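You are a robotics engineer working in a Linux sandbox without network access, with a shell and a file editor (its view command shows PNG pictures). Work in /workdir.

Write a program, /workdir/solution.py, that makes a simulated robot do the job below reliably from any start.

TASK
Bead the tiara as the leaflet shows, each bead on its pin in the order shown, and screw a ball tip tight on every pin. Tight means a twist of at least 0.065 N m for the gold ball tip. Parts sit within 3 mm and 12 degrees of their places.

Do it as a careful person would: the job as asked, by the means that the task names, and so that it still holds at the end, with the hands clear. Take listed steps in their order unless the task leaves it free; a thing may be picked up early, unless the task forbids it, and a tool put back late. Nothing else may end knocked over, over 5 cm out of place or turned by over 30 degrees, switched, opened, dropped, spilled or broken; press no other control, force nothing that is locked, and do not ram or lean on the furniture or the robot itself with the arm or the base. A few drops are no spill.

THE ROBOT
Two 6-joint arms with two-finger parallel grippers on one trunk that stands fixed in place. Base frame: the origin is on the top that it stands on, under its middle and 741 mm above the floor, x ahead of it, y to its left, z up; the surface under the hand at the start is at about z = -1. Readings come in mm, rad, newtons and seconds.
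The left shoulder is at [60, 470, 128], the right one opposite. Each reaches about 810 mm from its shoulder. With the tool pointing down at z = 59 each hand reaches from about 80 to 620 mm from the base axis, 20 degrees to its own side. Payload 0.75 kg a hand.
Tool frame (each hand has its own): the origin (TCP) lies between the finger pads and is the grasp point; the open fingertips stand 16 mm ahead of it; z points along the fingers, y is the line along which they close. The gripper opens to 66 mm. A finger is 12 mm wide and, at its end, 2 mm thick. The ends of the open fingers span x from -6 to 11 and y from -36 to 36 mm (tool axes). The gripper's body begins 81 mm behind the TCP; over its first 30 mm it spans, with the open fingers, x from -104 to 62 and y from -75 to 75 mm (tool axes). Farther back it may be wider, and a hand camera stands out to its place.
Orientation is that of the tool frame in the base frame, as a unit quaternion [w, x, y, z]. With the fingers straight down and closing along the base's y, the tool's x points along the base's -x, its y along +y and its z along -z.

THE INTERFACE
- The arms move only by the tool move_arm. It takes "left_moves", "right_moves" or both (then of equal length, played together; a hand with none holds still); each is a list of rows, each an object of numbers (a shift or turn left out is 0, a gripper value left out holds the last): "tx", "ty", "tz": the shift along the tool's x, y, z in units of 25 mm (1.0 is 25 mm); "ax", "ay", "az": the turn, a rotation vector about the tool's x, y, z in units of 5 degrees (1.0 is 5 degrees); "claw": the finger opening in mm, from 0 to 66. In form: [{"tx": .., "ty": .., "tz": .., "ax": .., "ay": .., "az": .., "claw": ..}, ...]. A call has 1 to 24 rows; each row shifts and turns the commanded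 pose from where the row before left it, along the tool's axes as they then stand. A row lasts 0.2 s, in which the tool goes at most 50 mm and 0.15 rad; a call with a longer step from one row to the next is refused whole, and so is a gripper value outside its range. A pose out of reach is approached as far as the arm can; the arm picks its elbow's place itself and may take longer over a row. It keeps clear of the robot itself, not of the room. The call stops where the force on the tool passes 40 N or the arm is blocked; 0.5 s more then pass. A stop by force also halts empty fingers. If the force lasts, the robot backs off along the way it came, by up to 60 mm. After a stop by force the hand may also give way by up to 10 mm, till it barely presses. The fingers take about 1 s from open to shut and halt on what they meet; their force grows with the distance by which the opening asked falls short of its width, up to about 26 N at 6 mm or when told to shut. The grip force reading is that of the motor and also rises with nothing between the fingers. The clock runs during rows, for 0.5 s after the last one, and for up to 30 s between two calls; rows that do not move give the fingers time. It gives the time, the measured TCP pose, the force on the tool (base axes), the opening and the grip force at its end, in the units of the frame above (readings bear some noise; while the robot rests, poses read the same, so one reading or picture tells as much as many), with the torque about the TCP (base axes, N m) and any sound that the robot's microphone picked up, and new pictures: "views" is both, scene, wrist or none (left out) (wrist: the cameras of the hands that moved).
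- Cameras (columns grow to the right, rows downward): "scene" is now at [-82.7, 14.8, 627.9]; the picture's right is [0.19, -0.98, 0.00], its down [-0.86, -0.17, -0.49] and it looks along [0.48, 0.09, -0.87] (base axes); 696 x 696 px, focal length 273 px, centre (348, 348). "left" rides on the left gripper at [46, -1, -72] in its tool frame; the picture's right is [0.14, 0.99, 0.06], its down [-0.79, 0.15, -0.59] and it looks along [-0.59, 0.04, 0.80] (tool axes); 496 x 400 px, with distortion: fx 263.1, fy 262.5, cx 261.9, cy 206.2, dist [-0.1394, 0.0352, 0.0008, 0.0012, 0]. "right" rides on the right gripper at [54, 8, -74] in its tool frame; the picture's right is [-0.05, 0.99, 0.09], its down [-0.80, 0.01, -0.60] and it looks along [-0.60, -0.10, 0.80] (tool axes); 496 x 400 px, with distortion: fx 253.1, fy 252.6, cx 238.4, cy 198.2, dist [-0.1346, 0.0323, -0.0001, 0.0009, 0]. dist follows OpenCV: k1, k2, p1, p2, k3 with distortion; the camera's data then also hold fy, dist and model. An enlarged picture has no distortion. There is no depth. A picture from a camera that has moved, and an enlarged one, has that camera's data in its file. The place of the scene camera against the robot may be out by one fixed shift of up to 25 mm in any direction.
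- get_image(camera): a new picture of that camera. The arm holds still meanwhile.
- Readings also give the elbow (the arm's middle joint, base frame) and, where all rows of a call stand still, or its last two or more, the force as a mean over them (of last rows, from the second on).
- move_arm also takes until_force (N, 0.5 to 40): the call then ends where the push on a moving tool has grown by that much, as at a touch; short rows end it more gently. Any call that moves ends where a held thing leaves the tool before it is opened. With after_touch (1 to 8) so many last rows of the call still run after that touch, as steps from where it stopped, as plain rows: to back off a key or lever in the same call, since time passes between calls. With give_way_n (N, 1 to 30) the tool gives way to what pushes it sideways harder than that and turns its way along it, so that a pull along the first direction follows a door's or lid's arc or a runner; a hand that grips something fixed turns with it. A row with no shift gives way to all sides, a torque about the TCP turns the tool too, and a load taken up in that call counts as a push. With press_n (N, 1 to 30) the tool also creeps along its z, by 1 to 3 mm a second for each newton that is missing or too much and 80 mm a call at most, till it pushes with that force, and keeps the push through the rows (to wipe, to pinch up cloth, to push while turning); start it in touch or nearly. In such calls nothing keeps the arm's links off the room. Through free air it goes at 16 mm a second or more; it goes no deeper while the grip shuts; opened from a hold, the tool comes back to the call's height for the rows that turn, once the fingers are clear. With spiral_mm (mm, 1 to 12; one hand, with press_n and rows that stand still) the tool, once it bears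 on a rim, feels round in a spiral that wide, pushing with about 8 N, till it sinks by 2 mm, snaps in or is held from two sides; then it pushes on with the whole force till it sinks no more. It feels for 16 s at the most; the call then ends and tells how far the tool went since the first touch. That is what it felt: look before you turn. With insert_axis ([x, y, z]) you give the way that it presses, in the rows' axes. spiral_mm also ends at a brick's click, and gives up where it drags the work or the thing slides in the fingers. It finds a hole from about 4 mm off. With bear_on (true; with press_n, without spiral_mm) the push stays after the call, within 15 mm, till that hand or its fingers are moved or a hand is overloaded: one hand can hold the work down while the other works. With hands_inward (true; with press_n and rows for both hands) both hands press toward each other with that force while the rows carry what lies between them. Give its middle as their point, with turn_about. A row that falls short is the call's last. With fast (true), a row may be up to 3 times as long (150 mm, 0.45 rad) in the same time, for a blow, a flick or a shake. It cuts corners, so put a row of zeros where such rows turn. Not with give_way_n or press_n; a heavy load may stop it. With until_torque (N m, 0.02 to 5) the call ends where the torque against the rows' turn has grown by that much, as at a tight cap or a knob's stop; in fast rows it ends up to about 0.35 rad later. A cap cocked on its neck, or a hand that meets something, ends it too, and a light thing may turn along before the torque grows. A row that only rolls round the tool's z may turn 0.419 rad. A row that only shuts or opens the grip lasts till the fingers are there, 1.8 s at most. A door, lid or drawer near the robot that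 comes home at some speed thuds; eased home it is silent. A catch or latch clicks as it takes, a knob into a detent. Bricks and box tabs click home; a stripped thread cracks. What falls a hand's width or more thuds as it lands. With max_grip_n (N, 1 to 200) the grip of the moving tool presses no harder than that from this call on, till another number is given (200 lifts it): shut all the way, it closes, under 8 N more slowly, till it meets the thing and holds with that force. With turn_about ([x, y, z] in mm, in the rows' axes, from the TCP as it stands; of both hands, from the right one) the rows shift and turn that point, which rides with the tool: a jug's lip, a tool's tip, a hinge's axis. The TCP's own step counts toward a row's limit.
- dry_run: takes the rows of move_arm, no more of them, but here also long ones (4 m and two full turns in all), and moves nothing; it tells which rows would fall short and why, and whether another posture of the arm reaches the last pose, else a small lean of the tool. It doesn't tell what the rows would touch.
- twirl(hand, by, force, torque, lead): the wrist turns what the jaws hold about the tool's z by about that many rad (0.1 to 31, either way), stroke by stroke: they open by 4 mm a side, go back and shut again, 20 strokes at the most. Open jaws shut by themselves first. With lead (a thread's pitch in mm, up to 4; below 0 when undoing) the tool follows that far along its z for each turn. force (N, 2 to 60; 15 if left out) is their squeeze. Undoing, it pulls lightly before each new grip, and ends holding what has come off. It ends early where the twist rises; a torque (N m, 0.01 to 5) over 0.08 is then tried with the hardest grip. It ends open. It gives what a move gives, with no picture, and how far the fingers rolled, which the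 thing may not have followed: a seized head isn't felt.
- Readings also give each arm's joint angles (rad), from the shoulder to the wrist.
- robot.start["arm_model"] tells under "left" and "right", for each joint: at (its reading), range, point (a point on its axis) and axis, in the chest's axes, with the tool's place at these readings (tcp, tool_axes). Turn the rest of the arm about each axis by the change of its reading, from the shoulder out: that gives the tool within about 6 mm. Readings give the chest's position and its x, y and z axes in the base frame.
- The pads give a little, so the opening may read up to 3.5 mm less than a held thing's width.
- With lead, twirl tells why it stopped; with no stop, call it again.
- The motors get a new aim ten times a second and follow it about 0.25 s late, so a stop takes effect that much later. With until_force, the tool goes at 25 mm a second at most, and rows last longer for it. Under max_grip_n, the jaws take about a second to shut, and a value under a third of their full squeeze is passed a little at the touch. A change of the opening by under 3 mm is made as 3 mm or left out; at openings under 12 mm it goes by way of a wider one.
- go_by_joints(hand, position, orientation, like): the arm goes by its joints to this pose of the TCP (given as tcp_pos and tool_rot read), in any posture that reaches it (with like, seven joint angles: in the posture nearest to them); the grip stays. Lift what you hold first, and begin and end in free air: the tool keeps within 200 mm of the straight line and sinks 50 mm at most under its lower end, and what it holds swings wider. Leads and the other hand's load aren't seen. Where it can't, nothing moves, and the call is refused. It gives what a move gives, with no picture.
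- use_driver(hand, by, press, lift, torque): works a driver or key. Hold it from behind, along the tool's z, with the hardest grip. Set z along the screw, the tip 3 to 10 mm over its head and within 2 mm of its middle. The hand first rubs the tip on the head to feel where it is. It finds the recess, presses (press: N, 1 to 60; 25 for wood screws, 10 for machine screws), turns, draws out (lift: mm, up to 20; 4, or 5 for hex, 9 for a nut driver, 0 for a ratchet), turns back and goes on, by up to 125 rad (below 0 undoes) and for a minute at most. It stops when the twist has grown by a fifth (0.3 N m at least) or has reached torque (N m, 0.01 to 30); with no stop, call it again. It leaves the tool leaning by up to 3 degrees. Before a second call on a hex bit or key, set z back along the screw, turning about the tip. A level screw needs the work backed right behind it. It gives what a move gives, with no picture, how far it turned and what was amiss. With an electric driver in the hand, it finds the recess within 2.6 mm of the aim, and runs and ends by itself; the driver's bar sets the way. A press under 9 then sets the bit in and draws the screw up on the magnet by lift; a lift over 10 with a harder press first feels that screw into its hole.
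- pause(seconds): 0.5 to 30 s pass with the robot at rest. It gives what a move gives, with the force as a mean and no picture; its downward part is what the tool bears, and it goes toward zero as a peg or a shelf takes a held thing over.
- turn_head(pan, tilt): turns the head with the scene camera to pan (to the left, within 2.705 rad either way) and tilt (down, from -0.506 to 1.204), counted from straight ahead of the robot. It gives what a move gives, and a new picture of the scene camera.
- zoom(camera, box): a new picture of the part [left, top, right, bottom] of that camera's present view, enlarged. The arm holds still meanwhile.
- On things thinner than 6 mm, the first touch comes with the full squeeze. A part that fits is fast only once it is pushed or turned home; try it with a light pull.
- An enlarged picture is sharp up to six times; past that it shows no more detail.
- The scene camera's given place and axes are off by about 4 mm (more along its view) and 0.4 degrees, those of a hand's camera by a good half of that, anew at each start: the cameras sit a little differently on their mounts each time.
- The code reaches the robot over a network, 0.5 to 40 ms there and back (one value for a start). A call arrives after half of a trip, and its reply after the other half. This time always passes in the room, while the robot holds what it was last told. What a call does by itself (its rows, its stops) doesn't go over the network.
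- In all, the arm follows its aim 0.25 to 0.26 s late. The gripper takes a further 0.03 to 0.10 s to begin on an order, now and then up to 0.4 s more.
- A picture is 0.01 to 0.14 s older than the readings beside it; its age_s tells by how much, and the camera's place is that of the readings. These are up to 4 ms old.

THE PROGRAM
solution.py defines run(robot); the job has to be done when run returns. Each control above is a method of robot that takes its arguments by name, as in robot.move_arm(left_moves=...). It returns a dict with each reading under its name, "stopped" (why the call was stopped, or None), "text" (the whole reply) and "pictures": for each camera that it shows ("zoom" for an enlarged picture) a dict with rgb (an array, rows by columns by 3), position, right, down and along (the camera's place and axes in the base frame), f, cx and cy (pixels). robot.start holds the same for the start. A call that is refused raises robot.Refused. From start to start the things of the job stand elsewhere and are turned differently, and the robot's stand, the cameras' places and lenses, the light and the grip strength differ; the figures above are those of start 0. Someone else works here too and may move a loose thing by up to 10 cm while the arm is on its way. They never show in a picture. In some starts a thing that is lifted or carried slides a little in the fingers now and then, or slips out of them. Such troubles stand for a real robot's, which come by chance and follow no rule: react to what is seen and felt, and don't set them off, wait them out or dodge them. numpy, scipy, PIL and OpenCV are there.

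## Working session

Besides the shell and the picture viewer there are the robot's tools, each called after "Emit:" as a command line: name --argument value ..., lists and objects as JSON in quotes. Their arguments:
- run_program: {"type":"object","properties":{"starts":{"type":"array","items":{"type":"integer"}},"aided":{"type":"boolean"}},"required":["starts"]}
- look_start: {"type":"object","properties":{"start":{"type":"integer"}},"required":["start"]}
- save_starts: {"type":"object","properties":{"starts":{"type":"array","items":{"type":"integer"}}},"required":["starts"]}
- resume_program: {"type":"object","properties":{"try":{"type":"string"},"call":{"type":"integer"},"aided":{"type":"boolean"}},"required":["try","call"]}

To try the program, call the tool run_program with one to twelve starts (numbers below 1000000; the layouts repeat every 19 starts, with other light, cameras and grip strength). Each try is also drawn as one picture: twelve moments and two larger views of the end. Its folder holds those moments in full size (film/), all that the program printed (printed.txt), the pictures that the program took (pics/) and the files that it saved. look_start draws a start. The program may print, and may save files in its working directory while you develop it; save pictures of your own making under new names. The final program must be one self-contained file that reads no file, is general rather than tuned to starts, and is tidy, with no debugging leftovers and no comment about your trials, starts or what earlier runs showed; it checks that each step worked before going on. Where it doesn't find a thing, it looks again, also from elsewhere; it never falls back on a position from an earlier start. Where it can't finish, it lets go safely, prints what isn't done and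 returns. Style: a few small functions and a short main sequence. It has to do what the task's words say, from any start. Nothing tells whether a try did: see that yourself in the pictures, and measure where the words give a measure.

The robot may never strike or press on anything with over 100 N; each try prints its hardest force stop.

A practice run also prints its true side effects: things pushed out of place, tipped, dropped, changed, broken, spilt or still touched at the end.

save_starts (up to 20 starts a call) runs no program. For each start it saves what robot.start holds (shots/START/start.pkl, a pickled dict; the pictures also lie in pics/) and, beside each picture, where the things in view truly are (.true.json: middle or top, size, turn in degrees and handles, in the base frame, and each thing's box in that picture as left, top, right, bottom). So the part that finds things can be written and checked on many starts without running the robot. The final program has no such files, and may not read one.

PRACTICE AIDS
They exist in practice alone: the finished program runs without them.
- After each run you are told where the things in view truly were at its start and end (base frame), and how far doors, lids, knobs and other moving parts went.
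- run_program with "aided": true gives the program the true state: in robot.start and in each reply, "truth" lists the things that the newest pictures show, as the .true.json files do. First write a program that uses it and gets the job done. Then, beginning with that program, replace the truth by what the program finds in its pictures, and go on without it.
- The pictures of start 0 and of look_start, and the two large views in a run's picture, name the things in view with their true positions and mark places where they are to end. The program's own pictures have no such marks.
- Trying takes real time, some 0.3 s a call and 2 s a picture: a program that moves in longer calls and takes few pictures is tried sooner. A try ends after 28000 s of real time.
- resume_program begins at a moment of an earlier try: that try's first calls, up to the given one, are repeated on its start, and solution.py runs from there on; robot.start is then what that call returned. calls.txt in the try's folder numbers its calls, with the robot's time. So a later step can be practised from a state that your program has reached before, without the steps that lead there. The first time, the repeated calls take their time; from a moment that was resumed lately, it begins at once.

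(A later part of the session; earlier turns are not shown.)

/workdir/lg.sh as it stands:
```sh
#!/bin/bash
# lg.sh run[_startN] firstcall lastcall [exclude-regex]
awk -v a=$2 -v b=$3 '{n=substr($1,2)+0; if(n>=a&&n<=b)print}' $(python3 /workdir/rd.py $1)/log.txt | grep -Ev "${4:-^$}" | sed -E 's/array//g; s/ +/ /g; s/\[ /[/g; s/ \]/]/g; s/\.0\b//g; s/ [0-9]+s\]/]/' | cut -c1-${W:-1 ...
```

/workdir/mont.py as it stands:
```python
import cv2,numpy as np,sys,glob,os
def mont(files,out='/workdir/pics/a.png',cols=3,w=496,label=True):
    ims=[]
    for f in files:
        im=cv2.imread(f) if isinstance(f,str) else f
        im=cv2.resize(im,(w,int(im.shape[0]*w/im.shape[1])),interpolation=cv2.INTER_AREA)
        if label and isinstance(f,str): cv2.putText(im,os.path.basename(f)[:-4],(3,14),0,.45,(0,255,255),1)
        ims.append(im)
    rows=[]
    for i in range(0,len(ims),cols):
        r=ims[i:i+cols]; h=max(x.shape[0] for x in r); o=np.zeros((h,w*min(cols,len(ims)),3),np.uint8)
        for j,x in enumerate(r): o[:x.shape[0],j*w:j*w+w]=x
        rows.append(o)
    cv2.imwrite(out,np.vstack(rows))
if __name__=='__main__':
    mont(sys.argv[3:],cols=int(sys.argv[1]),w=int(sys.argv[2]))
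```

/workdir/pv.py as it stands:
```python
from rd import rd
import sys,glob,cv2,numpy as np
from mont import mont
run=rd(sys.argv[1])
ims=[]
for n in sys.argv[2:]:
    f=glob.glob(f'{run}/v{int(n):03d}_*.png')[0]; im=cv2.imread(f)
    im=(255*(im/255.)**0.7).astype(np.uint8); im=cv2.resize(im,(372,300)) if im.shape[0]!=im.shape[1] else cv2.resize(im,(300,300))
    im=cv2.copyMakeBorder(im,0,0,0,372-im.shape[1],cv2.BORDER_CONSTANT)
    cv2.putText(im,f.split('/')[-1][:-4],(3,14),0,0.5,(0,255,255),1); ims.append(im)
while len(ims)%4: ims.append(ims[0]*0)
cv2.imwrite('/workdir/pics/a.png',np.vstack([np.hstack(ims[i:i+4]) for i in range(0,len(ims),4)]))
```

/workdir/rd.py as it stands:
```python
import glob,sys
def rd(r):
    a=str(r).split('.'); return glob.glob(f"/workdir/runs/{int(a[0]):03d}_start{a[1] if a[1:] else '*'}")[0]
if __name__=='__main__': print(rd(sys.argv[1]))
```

Emit:
run_program --starts '[62,57,58,59,60,61,63,64,51,93,113,73]' --aided true

```text
start 62: the program ran to its end; ended at 1144 s after 737 calls; force stops 0; side effects: none; picture: runs/039_start62/film.png
truly, at the start (base frame, mm): large purple bead middle [352.0, -242.0, 16.0], turned -153.0 degrees; white bead middle [170.0, 36.0, 1.0], turned -155.0 degrees; red bead middle [281.0, -195.0, 15.0], turned -60.0 degrees; long blue bead middle [211.0, -92.0, 13.0], turned 152.0 degrees; red bead middle [326.0, 313.0, 15.0], turned -124.0 degrees; white bead middle [203.0, -18.0, 13.0], turned 77.0 degrees; red bead middle [142.0, 145.0, 3.0], turned 24.0 degrees; white bead middle [371.0, 298.0, 13.0], turned 49.0 degrees; long blue bead middle [341.0, -82.0, 13.0], turned -126.0 degrees; long blue bead middle [375.0, 241.0, 13.0], turned 135.0 degrees; gold ball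 tip middle [237.0, 211.0, 14.0], turned -129.0 degrees; gold ball tip middle [425.0, -216.0, 14.0], turned -105.0 degrees; gold ball tip middle [188.0, -54.0, 2.0], turned -78.0 degrees; gold ball tip middle [181.0, 141.0, 14.0], turned -27.0 degrees; gold ball tip middle [267.0, -62.0, 14.0], turned 150.0 degrees; yellow bead middle [332.0, -205.0, 13.0], turned -83.0 degrees
truly, at the end (base frame, mm): large purple bead middle [272.0, 40.0, 36.0], turned 167.0 degrees; white bead middle [272.0, 41.0, 54.0], turned -68.0 degrees; red bead middle [290.0, 2.0, 35.0], turned 9.0 degrees; long blue bead middle [272.0, 41.0, 88.0], turned -176.0 degrees; red bead middle [279.0, 83.0, 35.0], turned -161.0 degrees; red bead middle [273.0, 41.0, 69.0], turned 124.0 degrees; white bead middle [279.0, 83.0, 50.0], turned -58.0 degrees; long blue bead middle [326.0, -19.0, 36.0], turned -52.0 degrees; long blue bead middle [307.0, 114.0, 36.0], turned 58.0 degrees; gold ball tip middle [279.0, 83.0, 66.0], turned -109.0 degrees; gold ball tip middle [290.0, 2.0, 66.0], turned 104.0 degrees; gold ball tip middle [272.0, 41.0, 106.0], turned 39.0 degrees; gold ball tip middle [308.0, 114.0, 55.0], turned -162.0 degrees; gold ball tip middle [326.0, -20.0, 55.0], turned -18.0 degrees; green bead middle [207.0, 288.0, 15.0], turned -83.0 degrees; yellow bead middle [332.0, -205.0, 13.0], turned -83.0 degrees
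[737] The tiara is finished.

start 57: the program crashed; ended at 890 s after 476 calls; force stops 0; side effects: none; picture: runs/039_start57/film.png
truly, at the start (base frame, mm): large purple bead middle [419.0, -142.0, 20.0], turned -102.0 degrees; white bead middle [57.0, 62.0, 6.0], turned 97.0 degrees; red bead middle [259.0, -202.0, 18.0], turned -107.0 degrees; long blue bead middle [401.0, 284.0, 17.0], turned -77.0 degrees; red bead middle [230.0, 42.0, 18.0], turned -126.0 degrees; white bead middle [327.0, 133.0, 17.0], turned -171.0 degrees; red bead middle [298.0, -212.0, 18.0], turned -147.0 degrees; white bead middle [205.0, 304.0, 17.0], turned -139.0 degrees; long blue bead middle [207.0, -105.0, 5.0], turned -49.0 degrees; long blue bead middle [182.0, 106.0, 6.0], turned -7.0 degrees; gold ball tip middle [304.0, -175.0, 18.0], turned -179.0 degrees; gold ball tip middle [466.0, -72.0, 18.0], turned 76.0 degrees; gold ball tip middle [417.0, -26.0, 18.0], turned -106.0 degrees; gold ball tip middle [463.0, -128.0, 18.0], turned 53.0 degrees; gold ball tip middle [432.0, 249.0, 18.0], turned -116.0 degrees; tiara band middle [342.0, 43.0, 56.0], turned -84.0 degrees
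truly, at the end (base frame, mm): large purple bead middle [290.0, 18.0, 50.0], turned 39.0 degrees; white bead middle [270.0, 55.0, 58.0], turned 118.0 degrees; red bead middle [288.0, 20.0, 81.0], turned -3.0 degrees; long blue bead middle [277.0, 94.0, 41.0], turned -2.0 degrees; red bead middle [271.0, 53.0, 44.0], turned -46.0 degrees; white bead middle [323.0, 0.0, 67.0], turned -4.0 degrees; red bead middle [324.0, -2.0, 52.0], turned 22.0 degrees; white bead middle [289.0, 19.0, 66.0], turned -127.0 degrees; long blue bead middle [283.0, 48.0, 20.0], turned -153.0 degrees; long blue bead middle [350.0, 20.0, 33.0], turned 35.0 degrees; gold ball tip middle [304.0, -175.0, 18.0], turned -179.0 degrees; gold ball tip middle [466.0, -72.0, 18.0], turned 76.0 degrees; gold ball tip middle [417.0, -26.0, 18.0], turned -106.0 degrees; gold ball tip middle [463.0, -128.0, 18.0], turned 53.0 degrees; gold ball tip middle [432.0, 249.0, 18.0], turned -116.0 degrees; green bead middle [234.0, 272.0, 18.0], turned -84.0 degrees
[424] blue bead for the centre pin: the centre pin is not where it was
[471] blue bead for the centre pin: the blue bead is not seen on the centre pin
[474] blue bead for the centre pin: the tiara is not seen standing on its board
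[475] blue bead for the centre pin: the tiara is not seen standing on its board
[476] blue bead for the centre pin: the tiara is not seen standing on its board
same setback thrice

start 58: the program crashed; ended at 2270 s after 1162 calls; force stops 0; side effects: none; picture: runs/039_start58/film.png
truly, at the start (base frame, mm): large purple bead middle [165.0, -76.0, 0.0], turned 35.0 degrees; white bead middle [201.0, 278.0, 8.0], turned 62.0 degrees; red bead middle [339.0, -224.0, -1.0], turned 33.0 degrees; long blue bead middle [336.0, 237.0, 8.0], turned 61.0 degrees; red bead middle [174.0, 24.0, -1.0], turned 167.0 degrees; white bead middle [361.0, 179.0, 8.0], turned 135.0 degrees; red bead middle [373.0, -147.0, 9.0], turned 104.0 degrees; white bead middle [264.0, 381.0, -3.0], turned -177.0 degrees; long blue bead middle [191.0, 216.0, 8.0], turned -5.0 degrees; long blue bead middle [220.0, -70.0, 8.0], turned -90.0 degrees; gold ball tip middle [247.0, 236.0, 9.0], turned -25.0 degrees; gold ball tip middle [190.0, -215.0, -3.0], turned -40.0 degrees; gold ball tip middle [148.0, 207.0, -2.0], turned 13.0 degrees; gold ball tip middle [426.0, 33.0, -2.0], turned 114.0 degrees; gold ball tip middle [224.0, 73.0, 9.0], turned -95.0 degrees; yellow bead middle [302.0, -126.0, 8.0], turned -84.0 degrees
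truly, at the end (base frame, mm): large purple bead middle [251.0, 98.0, 29.0], turned 135.0 degrees; white bead middle [251.0, 99.0, 44.0], turned 79.0 degrees; red bead middle [265.0, 64.0, 27.0], turned 109.0 degrees; long blue bead middle [286.0, 163.0, 29.0], turned -151.0 degrees; red bead middle [258.0, 136.0, 27.0], turned -119.0 degrees; white bead middle [266.0, 63.0, 41.0], turned 8.0 degrees; red bead middle [251.0, 99.0, 58.0], turned 59.0 degrees; white bead middle [258.0, 136.0, 41.0], turned 167.0 degrees; long blue bead middle [251.0, 99.0, 75.0], turned -120.0 degrees; long blue bead middle [298.0, 43.0, 29.0], turned -3.0 degrees; gold ball tip middle [258.0, 136.0, 55.0], turned -116.0 degrees; gold ball tip middle [190.0, -215.0, -3.0], turned -40.0 degrees; gold ball tip middle [285.0, 163.0, 45.0], turned 20.0 degrees; gold ball tip middle [266.0, 63.0, 55.0], turned 118.0 degrees; gold ball tip middle [298.0, 43.0, 45.0], turned 13.0 degrees; green bead middle [195.0, 319.0, 9.0], turned -84.0 degrees
[868] ball tip for the centre pin: no ball tip is found
[1020] ball tip for the centre pin: no ball tip is found
[1162] ball tip for the centre pin: no ball tip is found
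same setback thrice

start 59: the program ran to its end; ended at 1244 s after 783 calls; force stops 0; side effects: none; picture: runs/039_start59/film.png
truly, at the start (base frame, mm): large purple bead middle [62.0, -97.0, 9.0], turned -174.0 degrees; white bead middle [27.0, 117.0, 6.0], turned -127.0 degrees; red bead middle [72.0, -165.0, 8.0], turned 4.0 degrees; long blue bead middle [147.0, -4.0, 18.0], turned -27.0 degrees; red bead middle [247.0, 85.0, 19.0], turned 115.0 degrees; white bead middle [349.0, 230.0, 17.0], turned 153.0 degrees; red bead middle [159.0, -296.0, 8.0], turned 158.0 degrees; white bead middle [266.0, 314.0, 6.0], turned 136.0 degrees; long blue bead middle [353.0, 148.0, 18.0], turned 43.0 degrees; long blue bead middle [218.0, -156.0, 18.0], turned 1.0 degrees; gold ball tip middle [185.0, -111.0, 18.0], turned 33.0 degrees; gold ball tip middle [89.0, 23.0, 7.0], turned -13.0 degrees; gold ball tip middle [298.0, 171.0, 18.0], turned 84.0 degrees; gold ball tip middle [341.0, -107.0, 6.0], turned 97.0 degrees; gold ball tip middle [195.0, 254.0, 18.0], turned -68.0 degrees; tiara band middle [230.0, -10.0, 57.0], turned -96.0 degrees
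truly, at the end (base frame, mm): large purple bead middle [178.0, -5.0, 39.0], turned 140.0 degrees; white bead middle [187.0, -45.0, 52.0], turned 54.0 degrees; red bead middle [179.0, -5.0, 70.0], turned -84.0 degrees; long blue bead middle [178.0, -5.0, 87.0], turned -82.0 degrees; red bead middle [193.0, 32.0, 38.0], turned 100.0 degrees; white bead middle [178.0, -5.0, 55.0], turned 114.0 degrees; red bead middle [186.0, -44.0, 38.0], turned 175.0 degrees; long blue bead middle [226.0, 55.0, 39.0], turned 35.0 degrees; gold ball tip middle [178.0, -5.0, 105.0], turned -67.0 degrees; gold ball tip middle [216.0, -72.0, 56.0], turned 176.0 degrees; gold ball tip middle [226.0, 55.0, 56.0], turned -52.0 degrees; gold ball tip middle [187.0, -44.0, 67.0], turned 93.0 degrees; gold ball tip middle [193.0, 32.0, 67.0], turned 170.0 degrees; green bead middle [171.0, 235.0, 19.0], turned -96.0 degrees; yellow bead middle [181.0, -243.0, 17.0], turned -96.0 degrees; tiara band middle [230.0, -9.0, 57.0], turned -95.0 degrees
[783] The tiara is finished.

start 60: the program ran to its end; ended at 1204 s after 785 calls; force stops 0; side effects: none; picture: runs/039_start60/film.png
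truly, at the start (base frame, mm): large purple bead middle [109.0, -334.0, 10.0], turned 14.0 degrees; white bead middle [317.0, -268.0, 18.0], turned 68.0 degrees; red bead middle [260.0, 246.0, 20.0], turned 150.0 degrees; long blue bead middle [78.0, 129.0, 7.0], turned -127.0 degrees; red bead middle [69.0, -159.0, 8.0], turned -1.0 degrees; white bead middle [345.0, -127.0, 18.0], turned 99.0 degrees; red bead middle [291.0, 238.0, 20.0], turned -155.0 degrees; white bead middle [242.0, -245.0, 18.0], turned -111.0 degrees; long blue bead middle [128.0, -164.0, 18.0], turned 131.0 degrees; long blue bead middle [199.0, 257.0, 18.0], turned 11.0 degrees; gold ball tip middle [189.0, 82.0, 19.0], turned 53.0 degrees; gold ball tip middle [102.0, -221.0, 19.0], turned 138.0 degrees; gold ball tip middle [338.0, 203.0, 19.0], turned 50.0 degrees; gold ball tip middle [73.0, -269.0, 8.0], turned -80.0 degrees; gold ball tip middle [246.0, 202.0, 19.0], turned 164.0 degrees; yellow bead middle [208.0, -267.0, 18.0], turned -93.0 degrees
truly, at the end (base frame, mm): large purple bead middle [193.0, -16.0, 41.0], turned 108.0 degrees; white bead middle [208.0, 23.0, 55.0], turned 111.0 degrees; red bead middle [208.0, 22.0, 39.0], turned 43.0 degrees; long blue bead middle [193.0, -16.0, 91.0], turned 37.0 degrees; red bead middle [201.0, -56.0, 39.0], turned -61.0 degrees; white bead middle [193.0, -16.0, 58.0], turned 84.0 degrees; red bead middle [193.0, -16.0, 73.0], turned 173.0 degrees; long blue bead middle [243.0, 46.0, 41.0], turned -12.0 degrees; gold ball tip middle [193.0, -16.0, 109.0], turned -65.0 degrees; gold ball tip middle [231.0, -86.0, 59.0], turned 46.0 degrees; gold ball tip middle [243.0, 46.0, 59.0], turned -44.0 degrees; gold ball tip middle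 [201.0, -57.0, 69.0], turned 178.0 degrees; gold ball tip middle [208.0, 23.0, 69.0], turned -47.0 degrees; green bead middle [174.0, 230.0, 20.0], turned -93.0 degrees; yellow bead middle [207.0, -266.0, 18.0], turned -93.0 degrees; tiara band middle [247.0, -21.0, 59.0], turned -95.0 degrees
[785] The tiara is finished.

start 61: the program ran to its end; ended at 1164 s after 736 calls; force stops 0; side effects: none; picture: runs/039_start61/film.png
truly, at the start (base frame, mm): large purple bead middle [434.0, 167.0, 14.0], turned 123.0 degrees; white bead middle [183.0, -7.0, 0.0], turned -31.0 degrees; red bead middle [313.0, 135.0, 13.0], turned 75.0 degrees; long blue bead middle [330.0, -131.0, 12.0], turned -7.0 degrees; red bead middle [457.0, 288.0, 13.0], turned -55.0 degrees; white bead middle [269.0, 208.0, 11.0], turned 142.0 degrees; red bead middle [372.0, 282.0, 13.0], turned -157.0 degrees; white bead middle [447.0, 68.0, 11.0], turned -60.0 degrees; long blue bead middle [292.0, -246.0, 12.0], turned -171.0 degrees; long blue bead middle [197.0, 36.0, 0.0], turned 106.0 degrees; gold ball tip middle [207.0, -190.0, 12.0], turned -37.0 degrees; gold ball tip middle [231.0, 41.0, 12.0], turned 116.0 degrees; gold ball tip middle [210.0, 237.0, 1.0], turned -29.0 degrees; gold ball tip middle [328.0, 179.0, 12.0], turned -158.0 degrees; gold ball tip middle [245.0, 0.0, 12.0], turned -106.0 degrees; tiara band middle [343.0, 25.0, 51.0], turned -97.0 degrees
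truly, at the end (base frame, mm): large purple bead middle [289.0, 33.0, 34.0], turned 43.0 degrees; white bead middle [294.0, -8.0, 47.0], turned -111.0 degrees; red bead middle [294.0, -8.0, 32.0], turned 69.0 degrees; long blue bead middle [290.0, 33.0, 83.0], turned 37.0 degrees; red bead middle [290.0, 33.0, 65.0], turned -118.0 degrees; white bead middle [307.0, 69.0, 47.0], turned 154.0 degrees; red bead middle [307.0, 69.0, 32.0], turned 79.0 degrees; white bead middle [290.0, 33.0, 50.0], turned -163.0 degrees; long blue bead middle [322.0, -38.0, 34.0], turned 147.0 degrees; long blue bead middle [343.0, 89.0, 34.0], turned -68.0 degrees; gold ball tip middle [295.0, -8.0, 62.0], turned 92.0 degrees; gold ball tip middle [289.0, 32.0, 100.0], turned -43.0 degrees; gold ball tip middle [342.0, 90.0, 51.0], turned -179.0 degrees; gold ball tip middle [307.0, 69.0, 62.0], turned -32.0 degrees; gold ball tip middle [322.0, -38.0, 51.0], turned -177.0 degrees; green bead middle [286.0, 273.0, 13.0], turned -97.0 degrees
[736] The tiara is finished.

start 63: the program ran to its end; ended at 1296 s after 812 calls; force stops 0; side effects: none; picture: runs/039_start63/film.png
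truly, at the start (base frame, mm): large purple bead middle [163.0, 71.0, 4.0], turned -83.0 degrees; white bead middle [434.0, 203.0, 12.0], turned -115.0 degrees; red bead middle [176.0, -134.0, 2.0], turned -147.0 degrees; long blue bead middle [317.0, 255.0, 12.0], turned -157.0 degrees; red bead middle [205.0, -238.0, 13.0], turned 2.0 degrees; white bead middle [315.0, 85.0, 12.0], turned -177.0 degrees; red bead middle [200.0, 269.0, 13.0], turned 94.0 degrees; white bead middle [415.0, 28.0, 12.0], turned 68.0 degrees; long blue bead middle [438.0, -56.0, 12.0], turned 148.0 degrees; long blue bead middle [220.0, -92.0, 12.0], turned 163.0 degrees; gold ball tip middle [297.0, 132.0, 13.0], turned -1.0 degrees; gold ball tip middle [380.0, -249.0, 13.0], turned 156.0 degrees; gold ball tip middle [365.0, 88.0, 13.0], turned 10.0 degrees; gold ball tip middle [253.0, -301.0, 13.0], turned -137.0 degrees; gold ball tip middle [196.0, 9.0, 13.0], turned 73.0 degrees; tiara band middle [325.0, -11.0, 52.0], turned -90.0 degrees
truly, at the end (base frame, mm): large purple bead middle [268.0, -11.0, 34.0], turned -150.0 degrees; white bead middle [282.0, 27.0, 48.0], turned -76.0 degrees; red bead middle [268.0, -11.0, 66.0], turned 116.0 degrees; long blue bead middle [316.0, 52.0, 34.0], turned 16.0 degrees; red bead middle [278.0, -52.0, 33.0], turned 122.0 degrees; white bead middle [268.0, -11.0, 51.0], turned 178.0 degrees; red bead middle [282.0, 27.0, 33.0], turned 15.0 degrees; white bead middle [279.0, -52.0, 48.0], turned 173.0 degrees; long blue bead middle [268.0, -11.0, 84.0], turned 64.0 degrees; gold ball tip middle [282.0, 28.0, 63.0], turned -175.0 degrees; gold ball tip middle [309.0, -79.0, 52.0], turned 146.0 degrees; gold ball tip middle [268.0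, -11.0, 102.0], turned 41.0 degrees; gold ball tip middle [278.0, -51.0, 63.0], turned 152.0 degrees; gold ball tip middle [316.0, 52.0, 52.0], turned -62.0 degrees; green bead middle [237.0, 230.0, 13.0], turned -90.0 degrees; yellow bead middle [297.0, -259.0, 12.0], turned -90.0 degrees
[812] The tiara is finished.

start 64: the program ran to its end; ended at 1478 s after 935 calls; force stops 0; side effects: none; picture: runs/039_start64/film.png
truly, at the start (base frame, mm): large purple bead middle [182.0, 174.0, 10.0], turned -50.0 degrees; white bead middle [304.0, 219.0, 7.0], turned 25.0 degrees; red bead middle [86.0, 156.0, -2.0], turned 174.0 degrees; long blue bead middle [123.0, -19.0, 7.0], turned -68.0 degrees; red bead middle [305.0, -222.0, 8.0], turned 36.0 degrees; white bead middle [16.0, 97.0, -3.0], turned 42.0 degrees; red bead middle [81.0, -124.0, -2.0], turned -100.0 degrees; white bead middle [321.0, 272.0, 7.0], turned 10.0 degrees; long blue bead middle [335.0, 134.0, -3.0], turned 68.0 degrees; long blue bead middle [285.0, 245.0, 7.0], turned -31.0 degrees; gold ball tip middle [322.0, -90.0, 8.0], turned -22.0 degrees; gold ball tip middle [169.0, -262.0, -2.0], turned -89.0 degrees; gold ball tip middle [254.0, -243.0, -2.0], turned 115.0 degrees; gold ball tip middle [288.0, 178.0, 8.0], turned 75.0 degrees; tiara leaflet middle [465.0, 18.0, 123.0], turned -86.0 degrees; tiara band middle [222.0, 33.0, 43.0], turned -89.0 degrees
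truly, at the end (base frame, mm): large purple bead middle [172.0, 22.0, 27.0], turned -63.0 degrees; white bead middle [172.0, 22.0, 42.0], turned 40.0 degrees; red bead middle [180.0, 58.0, 26.0], turned -108.0 degrees; red bead middle [172.0, 22.0, 56.0], turned 162.0 degrees; white bead middle [180.0, 59.0, 39.0], turned 57.0 degrees; long blue bead middle [172.0, 22.0, 72.0], turned 121.0 degrees; long blue bead middle [207.0, 84.0, 27.0], turned 98.0 degrees; gold ball tip middle [171.0, 23.0, 88.0], turned 44.0 degrees; gold ball tip middle [208.0, 84.0, 43.0], turned 13.0 degrees; gold ball tip middle [180.0, 59.0, 53.0], turned -153.0 degrees; green bead middle [138.0, 243.0, 8.0], turned -89.0 degrees; tiara band middle [219.0, 26.0, 43.0], turned -87.0 degrees; tiara bead board middle [211.0, 25.0, 2.0], turned -89.0 degrees
[209] blue bead for the right outer pin: the blue bead is not seen on the right outer pin
[322] white bead for the left inner pin: the white bead is not seen on the left inner pin
[857] ball tip for the centre pin: the centre pin is not where it was
[935] The tiara is finished.

start 51: the program ran to its end; ended at 1440 s after 848 calls; force stops 0; side effects: none; picture: runs/039_start51/film.png
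truly, at the start (base frame, mm): large purple bead middle [159.0, 233.0, 12.0], turned 23.0 degrees; white bead middle [67.0, 196.0, 9.0], turned 158.0 degrees; red bead middle [124.0, 181.0, 11.0], turned -102.0 degrees; long blue bead middle [129.0, 29.0, 10.0], turned 52.0 degrees; red bead middle [96.0, 61.0, 11.0], turned -36.0 degrees; white bead middle [269.0, -179.0, 9.0], turned -100.0 degrees; red bead middle [239.0, -123.0, 11.0], turned 21.0 degrees; white bead middle [247.0, 204.0, 9.0], turned 177.0 degrees; long blue bead middle [47.0, 240.0, -1.0], turned -134.0 degrees; long blue bead middle [219.0, 403.0, -2.0], turned 46.0 degrees; gold ball tip middle [336.0, 366.0, -1.0], turned -90.0 degrees; gold ball tip middle [45.0, 289.0, -1.0], turned -103.0 degrees; gold ball tip middle [116.0, -167.0, 10.0], turned 138.0 degrees; gold ball tip middle [153.0, 381.0, -1.0], turned -31.0 degrees; green bead middle [103.0, 321.0, 11.0], turned -87.0 degrees; tiara leaflet middle [432.0, 77.0, 124.0], turned -88.0 degrees
truly, at the end (base frame, mm): large purple bead middle [145.0, 92.0, 31.0], turned 23.0 degrees; white bead middle [145.0, 92.0, 47.0], turned -112.0 degrees; red bead middle [156.0, 129.0, 30.0], turned -167.0 degrees; red bead middle [145.0, 92.0, 62.0], turned 57.0 degrees; white bead middle [156.0, 130.0, 44.0], turned 113.0 degrees; long blue bead middle [145.0, 92.0, 79.0], turned -54.0 degrees; long blue bead middle [186.0, 156.0, 31.0], turned -65.0 degrees; gold ball tip middle [186.0, 156.0, 48.0], turned 77.0 degrees; gold ball tip middle [188.0, 30.0, 48.0], turned 15.0 degrees; gold ball tip middle [145.0, 92.0, 96.0], turned -73.0 degrees; gold ball tip middle [157.0, 54.0, 58.0], turned 9.0 degrees; gold ball tip middle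 [156.0, 130.0, 58.0], turned -10.0 degrees; green bead middle [102.0, 322.0, 11.0], turned -87.0 degrees; tiara band middle [196.0, 93.0, 48.0], turned -89.0 degrees; yellow bead middle [185.0, -144.0, 9.0], turned -87.0 degrees; tiara bead board middle [188.0, 91.0, 4.0], turned -87.0 degrees
[229] blue bead for the right outer pin: the blue bead is not seen on the right outer pin
[848] The tiara is finished.

start 93: the program ran to its end; ended at 1160 s after 742 calls; force stops 0; side effects: none; picture: runs/039_start93/film.png
truly, at the start (base frame, mm): large purple bead middle [237.0, -307.0, 18.0], turned 19.0 degrees; white bead middle [212.0, 197.0, 14.0], turned -161.0 degrees; red bead middle [285.0, 76.0, 16.0], turned 153.0 degrees; long blue bead middle [405.0, -101.0, 15.0], turned -168.0 degrees; red bead middle [395.0, 240.0, 16.0], turned -55.0 degrees; white bead middle [197.0, -88.0, 14.0], turned 36.0 degrees; red bead middle [378.0, 81.0, 16.0], turned 176.0 degrees; white bead middle [451.0, 209.0, 14.0], turned -172.0 degrees; long blue bead middle [240.0, -38.0, 15.0], turned -141.0 degrees; long blue bead middle [368.0, 196.0, 15.0], turned 122.0 degrees; gold ball tip middle [188.0, 50.0, 16.0], turned -121.0 degrees; gold ball tip middle [352.0, 127.0, 16.0], turned 23.0 degrees; gold ball tip middle [314.0, 245.0, 16.0], turned 93.0 degrees; gold ball tip middle [245.0, -114.0, 16.0], turned -5.0 degrees; gold ball tip middle [283.0, 267.0, 16.0], turned 81.0 degrees; tiara band middle [318.0, -32.0, 57.0], turned -95.0 degrees
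truly, at the end (base frame, mm): large purple bead middle [262.0, -26.0, 38.0], turned 59.0 degrees; white bead middle [262.0, -25.0, 55.0], turned -120.0 degrees; red bead middle [272.0, -68.0, 36.0], turned 150.0 degrees; long blue bead middle [303.0, -99.0, 38.0], turned 17.0 degrees; red bead middle [279.0, 14.0, 36.0], turned 141.0 degrees; white bead middle [271.0, -68.0, 52.0], turned 136.0 degrees; red bead middle [262.0, -26.0, 71.0], turned 140.0 degrees; white bead middle [279.0, 15.0, 52.0], turned 129.0 degrees; long blue bead middle [262.0, -25.0, 90.0], turned -45.0 degrees; long blue bead middle [314.0, 38.0, 38.0], turned 50.0 degrees; gold ball tip middle [303.0, -98.0, 57.0], turned -7.0 degrees; gold ball tip middle [315.0, 38.0, 57.0], turned -143.0 degrees; gold ball tip middle [263.0, -26.0, 108.0], turned -125.0 degrees; gold ball tip middle [272.0, -68.0, 67.0], turned 151.0 degrees; gold ball tip middle [279.0, 14.0, 67.0], turned 158.0 degrees; yellow bead middle [272.0, -283.0, 14.0], turned -95.0 degrees
[105] blue bead for the left outer pin: the blue bead is not seen on the left outer pin
[742] The tiara is finished.

start 113: the program ran to its end; ended at 1306 s after 853 calls; force stops 0; side effects: none; picture: runs/039_start113/film.png
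truly, at the start (base frame, mm): large purple bead middle [313.0, -108.0, 12.0], turned -162.0 degrees; white bead middle [319.0, 8.0, 9.0], turned 166.0 degrees; red bead middle [60.0, -157.0, 0.0], turned -146.0 degrees; long blue bead middle [245.0, 276.0, 9.0], turned -131.0 degrees; red bead middle [106.0, 225.0, 10.0], turned 41.0 degrees; white bead middle [313.0, -24.0, 9.0], turned 17.0 degrees; red bead middle [183.0, 198.0, 10.0], turned -149.0 degrees; white bead middle [76.0, 129.0, -2.0], turned -45.0 degrees; long blue bead middle [147.0, 244.0, 9.0], turned -47.0 degrees; long blue bead middle [172.0, 376.0, -1.0], turned -180.0 degrees; gold ball tip middle [58.0, 88.0, -1.0], turned 88.0 degrees; gold ball tip middle [84.0, -85.0, 0.0], turned 129.0 degrees; gold ball tip middle [247.0, -92.0, 10.0], turned -123.0 degrees; gold ball tip middle [228.0, -49.0, 10.0], turned 29.0 degrees; gold ball tip middle [220.0, -206.0, 10.0], turned -172.0 degrees; tiara band middle [221.0, 54.0, 47.0], turned -89.0 degrees
truly, at the end (base frame, mm): large purple bead middle [168.0, 55.0, 30.0], turned -119.0 degrees; red bead middle [178.0, 17.0, 29.0], turned -106.0 degrees; long blue bead middle [168.0, 54.0, 76.0], turned 163.0 degrees; white bead middle [178.0, 18.0, 42.0], turned 32.0 degrees; red bead middle [168.0, 54.0, 59.0], turned -178.0 degrees; white bead middle [168.0, 54.0, 45.0], turned -139.0 degrees; gold ball tip middle [179.0, 90.0, 56.0], turned 140.0 degrees; gold ball tip middle [167.0, 54.0, 92.0], turned 117.0 degrees; gold ball tip middle [208.0, -7.0, 46.0], turned 150.0 degrees; gold ball tip middle [209.0, 114.0, 46.0], turned -58.0 degrees; gold ball tip middle [178.0, 18.0, 56.0], turned 8.0 degrees; green bead middle [134.0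, 277.0, 10.0], turned -89.0 degrees; yellow bead middle [199.0, -173.0, 9.0], turned -89.0 degrees; tiara band middle [217.0, 54.0, 47.0], turned -91.0 degrees; tiara bead board middle [209.0, 53.0, 4.0], turned -89.0 degrees
[853] The tiara is finished.

start 73: the program ran to its end; ended at 1107 s after 724 calls; force stops 0; side effects: none; picture: runs/039_start73/film.png
truly, at the start (base frame, mm): large purple bead middle [144.0, 102.0, 7.0], turned -9.0 degrees; white bead middle [375.0, -273.0, 15.0], turned 119.0 degrees; red bead middle [383.0, 121.0, 16.0], turned -57.0 degrees; long blue bead middle [400.0, 215.0, 15.0], turned -175.0 degrees; red bead middle [205.0, -283.0, 16.0], turned -116.0 degrees; white bead middle [412.0, 165.0, 15.0], turned 161.0 degrees; red bead middle [152.0, -157.0, 6.0], turned 51.0 degrees; white bead middle [389.0, -183.0, 15.0], turned 85.0 degrees; long blue bead middle [404.0, -93.0, 15.0], turned -177.0 degrees; long blue bead middle [206.0, -116.0, 15.0], turned 106.0 degrees; gold ball tip middle [222.0, -7.0, 16.0], turned -57.0 degrees; gold ball tip middle [208.0, 16.0, 16.0], turned 46.0 degrees; gold ball tip middle [270.0, 207.0, 16.0], turned -50.0 degrees; gold ball tip middle [316.0, -252.0, 16.0], turned 104.0 degrees; gold ball tip middle [195.0, -193.0, 16.0], turned -75.0 degrees; tiara band middle [305.0, -33.0, 53.0], turned -90.0 degrees
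truly, at the end (base frame, mm): large purple bead middle [255.0, -30.0, 36.0], turned -85.0 degrees; white bead middle [265.0, -67.0, 49.0], turned -142.0 degrees; red bead middle [267.0, 7.0, 35.0], turned -118.0 degrees; long blue bead middle [298.0, 30.0, 36.0], turned -8.0 degrees; red bead middle [265.0, -67.0, 35.0], turned -39.0 degrees; white bead middle [267.0, 6.0, 49.0], turned 119.0 degrees; red bead middle [255.0, -30.0, 66.0], turned -25.0 degrees; white bead middle [255.0, -31.0, 52.0], turned 133.0 degrees; long blue bead middle [255.0, -31.0, 82.0], turned 6.0 degrees; long blue bead middle [295.0, -91.0, 36.0], turned -22.0 degrees; gold ball tip middle [255.0, -30.0, 99.0], turned 20.0 degrees; gold ball tip middle [298.0, 30.0, 53.0], turned -40.0 degrees; gold ball tip middle [267.0, 7.0, 62.0], turned 82.0 degrees; gold ball tip middle [266.0, -67.0, 62.0], turned 50.0 degrees; gold ball tip middle [295.0, -92.0, 53.0], turned -60.0 degrees; green bead middle [224.0, 195.0, 16.0], turned -90.0 degrees
[724] The tiara is finished.
```

```bash
cd /workdir; W=150 ./lg.sh 39.57 375 476 'survey' | cut -c1-150
```

```text
[375 v109] enter 0 misses [0.5 -0.1 1.8] [0.5 -0.4 0.4] [-0.6 1. 1.3] F [3, 6.8, 1.2]
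[377 v109] slide True [-0.5 0.7 2.] [-0.4 0.1 0.3] F [-0.2, 1.1, 1.5]
[379 v110] top (([-0.1, 0.7, 0.]), 'in tool', ([3.3, -0.1, 9.8])) 0.52 true[0.9 0.9 0.9] tilt 0 yaw -23
[380 v110] STEP blue bead centre
[383 v111] learn blue 0.57 [182.9 105.9 6.1] lean 69 az 4 lead 0.34 true[-0.9 0.1 -0.1] tilt 90 yaw -7
[385 v112] learn blue 0.71 [182.1 106.5 6.7] lean 76 az -9 lead 0.51 true[-0.1 -0.5 -0.7] tilt 90 yaw -7
[385 v112] plan left tilt -50 phi 54 open 23 direct 
[387 v113] learn blue 0.42 [182.4 106.7 5.3] lean 75 az -10 lead 0.59 true[-0.4 -0.7 0.7] tilt 90 yaw -7
[391 v113] take True (([4.6, 0. , 12.1]), 12.4, 28.9)
[394 v114] held 0.76 [1.2 0.4 14.6] moved [-3.4 0.4 2.5] lean 0 az 153 true[-0.8 0.3 4.3] tilt 16 yaw -157
[394 v114] tiara 0.78 moved [-0.5 -0.8 -0.4] -0.2 true[-0.1 1.7 0.1] tilt 0 yaw -87
[399 v114] enter 0 misses [-0.3 -0.1 1.7] [0.2 -0.2 0.2] [-0.3 -1.1 -0.1] F [-0.8, -0.8, 2.2]
[401 v114] slide False [-0. -0.8 1.] [-0. -0.9 10.3] F [-2.1, 2.2, 12.2]
[404 v115] held 0.79 [1.4 0.4 14.4] moved [0.2 -0. -0.1] lean 0 az -27 true[-1.8 0.1 4.8] tilt 15 yaw -157
[404 v115] tiara 0.72 moved [0.1 -0.9 0.2] 0 true[-0.2 1.6 -0.] tilt 0 yaw -87
[409 v115] enter 0 misses [0.2 0.4 0.6] [-0.1 -0.9 -0.4] [0.3 -1.9 1.5] F [-0.5, -0.6, 2.4]
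[411 v115] slide False [-0. -0.9 2.4] [0.6 -0.4 10.5] F [-2.9, 4.3, 13.5]
[414 v116] held 0.74 [1.5 0.5 14.4] moved [0.1 0. -0.] lean 0 az -73 true[-1.6 0.2 4.7] tilt 15 yaw -158
[414 v116] tiara 0.72 moved [0.1 -0.1 -0.] -0.1 true[-0.3 0.6 0.] tilt 0 yaw -85
[419 v116] enter 1.2 misses [1.2 0.7 0.7] [1.4 -0. 0.4] [0. 0.2 0.3] F [0.1, -0.6, 0.7]
[421 v116] slide False [0.3 0.3 0.1] [0.5 -0.2 10.] F [-2.2, 1.5, 12.2]
[424 v117] held 0.75 [1.6 0.5 14.5] moved [0.1 0. 0.] lean 0 az -119 true[-1.7 -0.3 4.2] tilt 14 yaw -158
[424 v117] tiara 0.22 moved [0. 0. 0.] 0 None
[424 v117] !! blue bead for the centre pin: the centre pin is not where it was
[425 v117] reply: left joints allow a turn about the tool's z of: [3.142, -2.967] | heard: thud, thud
[427 v118] held 0.80 [1.8 0.6 14.2] moved [0.3 0.1 -0.3] lean 8 az -134 true[0.9 1.1 4.2] tilt 4 yaw 37
[431 v118] set down [348.8 20. 29.8] lean 7 az -132
[441 v126] top None 0.19 None
[443 v127] top None 0.09 None
[445 v128] learn blue 0.36 [402.2 -6.8 3.2] lean 69 az -31 lead 0.03 None
[447 v129] NOT SEEN blue bead [402.19 -6.84 3.23] None
[450 v130] NOT SEEN blue bead [402.19 -6.84 3.23] None
[452 v131] learn blue 0.40 [380.4 6.9 48.4] lean 90 az 29 lead 0.00 true[0.6 -0.9 3.6] tilt 180 yaw 93
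[454 v132] learn blue 0.81 [381.5 6.2 49.] lean 0 az 0 lead 0.39 true[-0.5 -0.2 3.] tilt 180 yaw 93
[454 v132] plan left tilt 0 phi 0 open 23 direct 
[456 v133] learn blue 0.83 [381.2 5.4 51.] lean 0 az 0 lead 1.77 true[-0.2 0.6 1.] tilt 180 yaw 93
[460 v133] take True (([3.1, -0. , 3.6]), 12.2, 28.6)
[462 v134] held 0.91 [3.1 0.2 1.2] moved [0. 0.2 -2.5] lean 0 az -0 true[-0.4 -1.1 -2.2] tilt 179 yaw -8
[462 v134] tiara 0.38 moved [0.3 -0.1 0.] 0 true[-9.6 21.7 10.] tilt 8 yaw -46
[467 v134] enter 0 misses [-0.1 0.1 -1.4] [-0.6 -0.3 -0.3] [-0.4 -0.8 0.5] F [0.9, -0.9, 1.6]
[469 v134] slide True [-0.2 -0. 1.] [-0.2 -0.4 0.2] F [0.6, -1.1, 1.2]
[471 v135] top None 0.27 None
[471 v135] !! blue bead for the centre pin: the blue bead is not seen on the centre pin
[474 v136] !! blue bead for the centre pin: the tiara is not seen standing on its board
[475 v137] !! blue bead for the centre pin: the tiara is not seen standing on its board
[476 v138] !! blue bead for the centre pin: the tiara is not seen standing on its board
```

```bash
cd /workdir && python3 st.py 039; W=420 ./lg.sh 39.58 0 870 | grep -E "survey|calib"; W=150 ./lg.sh 39.58 690 870 'survey' | tail -30
```

```text
-99 -50 0 first ok 0 | 
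-49 -35 0 first ok 0 | 
-34 -15 1 first ok 1 | 
-14 14 99 first ok 93 | 39.57@454:bc+D!!! 39.60@141:ri-+ 39.62@168:bo-+ 39.64@97:bo-+ 39.64@305:wi+D 39.64@383:rc---+
15 30 3 first ok 3 | 
31 50 13 first ok 10 | 39.51@208:bo+D 39.64@191:bo+D 39.93@88:bo+D
51 99 6 first ok 5 | 39.57@385:bc---!
[(('ball', False, False), 3), (('ball', True, True), 11), (('blue', False, False), 8), (('blue', True, False), 2), (('blue', True, True), 18), (('purple', True, True), 2), (('white', True, True), 1)]
[49 v18] calibrated [312.75 102.97 2.05] 0.955 [1.6 0.4 -0.3 -3.8 0.2 0.6] [0.2 -0.1 0.1 0.2 -0.1 -1.7]
[57 v25] survey [('yell', 300, -127, 9), ('red ', 371, -147, 11), ('blue', 333, 238, 9), ('ball', 221, 74, 9), ('blue', 219, -72, 9), ('ball', 244, 237, 9), ('red ', 339, -225, 0), ('whit', 198, 280, 9), ('blue', 187, 218, 9), ('yell', 187, -217, -2), ('red ', 171, 23, 0), ('whit', 360, 180, 9), ('ball', 144, 207, -2), ('ball', 413, 33, 9), ('gree', 191, 318, 11), ('purp', 164, -77, 2), ('whit', 259, 384, -2)]
[748 v165] survey [('yell', 300, -124, 9), ('yell', 187, -217, -2), ('gree', 189, 319, 11)]
[703 v153] gap 8.4 [286.4 162.1 62.3] F [1.5, -1.4, -2.4] true[2.7 -1.3 5.] tilt 0 yaw -85
[706 v153] start True off [0.9 0.1 -0.2]
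[708 v154] top (([1.6, 0.7, 0.]), 'in tool', ([0.5, 1.1, 7.])) 0.79 true[3.8 -0.5 -0.] tilt 0 yaw 34
[712 v154] stroke 269/270 drift [-1.6 -2.1 0.3] w 12.2 F [-2.7, 3.3, 0.9] T -0.01
[715 v155] top (([1. , 0.4, 0.]), 'in tool', ([-0.2, -0.5, 10.1])) 0.78 true[3.2 -1.2 0.6] tilt 0 yaw 123
[719 v155] stroke 269/270 drift [-1.4 -1.5 1.5] w 11.8 F [-0.9, -1, 0.1] T 0
[722 v156] top (([0.2, 1.1, -0.]), 'in tool', ([-0.3, 0.5, 12.])) 0.76 true[2.2 -0.6 0.2] tilt 0 yaw -154
[725 v156] stroke 269/270 drift [-2.5 -1.1 -0.7] w 12.2 F [-3.3, 2.5, 9.5] T 0.01
[728 v157] top (([-0.6, 1.4, -0.]), 'in tool', ([0.6, -0.2, 7.6])) 0.77 true[1. 0.3 0.8] tilt 0 yaw -64
[731 v157] stroke 268/270 STOP drift [-1.2 -0. -0.4] w 12.2 F [-0.3, 0.6, -0.6] T -0.04
[734 v158] top (([-0.4, 0.7, -0.]), 'in tool', ([-0.6, -1.2, 8.9])) 0.74 true[1.6 -0.1 -0.] tilt 0 yaw 30
[738 v158] stroke 7/270 STOP drift [-0.4 -0. 0.] w 12.2 F [-1.2, 1.9, -0.5] T -0.05
[740 v158] STEP ball tip centre
[762 v172] NO FIT 0.26
[762 v172] NOT SEEN ball tip [253.95 152.63 20.19] None
[764 v173] NO FIT 0.30
[764 v173] NOT SEEN ball tip [253.95 152.63 20.19] None
[769 v175] NO FIT 0.29
[769 v175] NOT SEEN ball tip [301.9 33.02 20.19] true[-3.9 10. 24.8] tilt 0 yaw 13
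[771 v176] NOT SEEN ball tip [301.9 33.02 20.19] true[-3.9 10. 24.8] tilt 0 yaw 13
[778 v179] NO FIT 0.25
[778 v179] NOT SEEN ball tip [272.55 168.4 20.19] true[12.4 -5.4 24.8] tilt 0 yaw 20
[780 v180] NOT SEEN ball tip [272.55 168.4 20.19] true[12.4 -5.4 24.8] tilt 0 yaw 20
[782 v181] NO FIT 0.17
[782 v181] NOT SEEN ball tip [296.89 179.65 20.19] None
[784 v182] NOT SEEN ball tip [296.89 179.65 20.19] None
[792 v185] NOT SEEN ball tip [278.21 37.03 20.19] None
[794 v186] NO FIT 0.27
[794 v186] NOT SEEN ball tip [278.21 37.03 20.19] None
[868 v215] !! ball tip for the centre pin: no ball tip is found
```

```bash
cd /workdir && python3 pv.py 39.57 111 112 113 114 115 116 117 118; cat pz.py pe.py
```

```text
from rd import rd
# crops round the looked-at point
from col import *
run=sys.argv[1]; ims=[]; R=float(os.environ.get('R',13))
for n in sys.argv[2:]:
    f=glob.glob(f'{rd(run)}/v{int(n):03d}_*.pkl')[0]; v=lv(f[:-4]); p=v.pic
    pt=p['point']
    if p['held'] and not os.environ.get('PT'): pt=Pose(*p['tool'])(p['held'][1])
    c=v.project(np.array(pt)); s=v.px_per_mm(pt)*R/150
    M=np.array([[s,0,c[0]-150*s],[0,s,c[1]-150*s]]); im=cv2.warpAffine(p['rgb'][:,:,::-1],M,(300,300),flags=cv2.INTER_CUBIC|cv2.WARP_INVERSE_MAP)
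    im=(255*(im/255.)**0.7).astype(np.uint8); cv2.putText(im,f.split('/')[-1][:-4]+f" {np.degrees(angle(unit(v.camera.p-pt),UP)):.0f}",(3,14),0,0.5,(0,255,255),1); ims.append(im)
while len(ims)%5: ims.append(ims[0]*0)
cv2.imwrite('/workdir/pics/a.png',np.vstack([np.hstack(ims[i:i+5]) for i in range(0,len(ims),5)]))
from rd import rd
# views round the pin in question, with the believed pin end (from the next view's tiara pose)
from col import *
run=sys.argv[1]; ims=[]; R=float(os.environ.get('R',17))
for n in sys.argv[2:]:
    f=glob.glob(f'{rd(run)}/v{int(n):03d}_*.pkl')[0]; v=lv(f[:-4]); p=v.pic
    nx=load(glob.glob(f'{rd(run)}/v{int(n)+1:03d}_*.pkl')[0][:-4]); T=(nx if 'tiara' in nx and p['caller']=='enter' else p)['tiara']
    t=Tiara(); t.pose,t.size=Pose(T[0],T[1]),T[2]; pt=min((t.end(q) for q in t.pins),key=lambda e:length(e-p['point']))
    c=v.project(pt+UP*4); s=v.px_per_mm(pt)*R/150
    M=np.array([[s,0,c[0]-150*s],[0,s,c[1]-150*s]]); im=cv2.warpAffine(p['rgb'][:,:,::-1],M,(300,300),flags=cv2.INTER_CUBIC|cv2.WARP_INVERSE_MAP)
    im=(255*(im/255.)**0.7).astype(np.uint8); cv2.putText(im,f.split('/')[-1][:-4],(3,14),0,0.5,(0,255,255),1)
    cv2.drawMarker(im,tuple(((v.project(pt)-c)/s+150).round().astype(int).tolist()),(0,255,0),0,9); ims.append(im)
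while len(ims)%5: ims.append(ims[0]*0)
cv2.imwrite('/workdir/pics/a.png',np.vstack([np.hstack(ims[i:i+5]) for i in range(0,len(ims),5)]))
```

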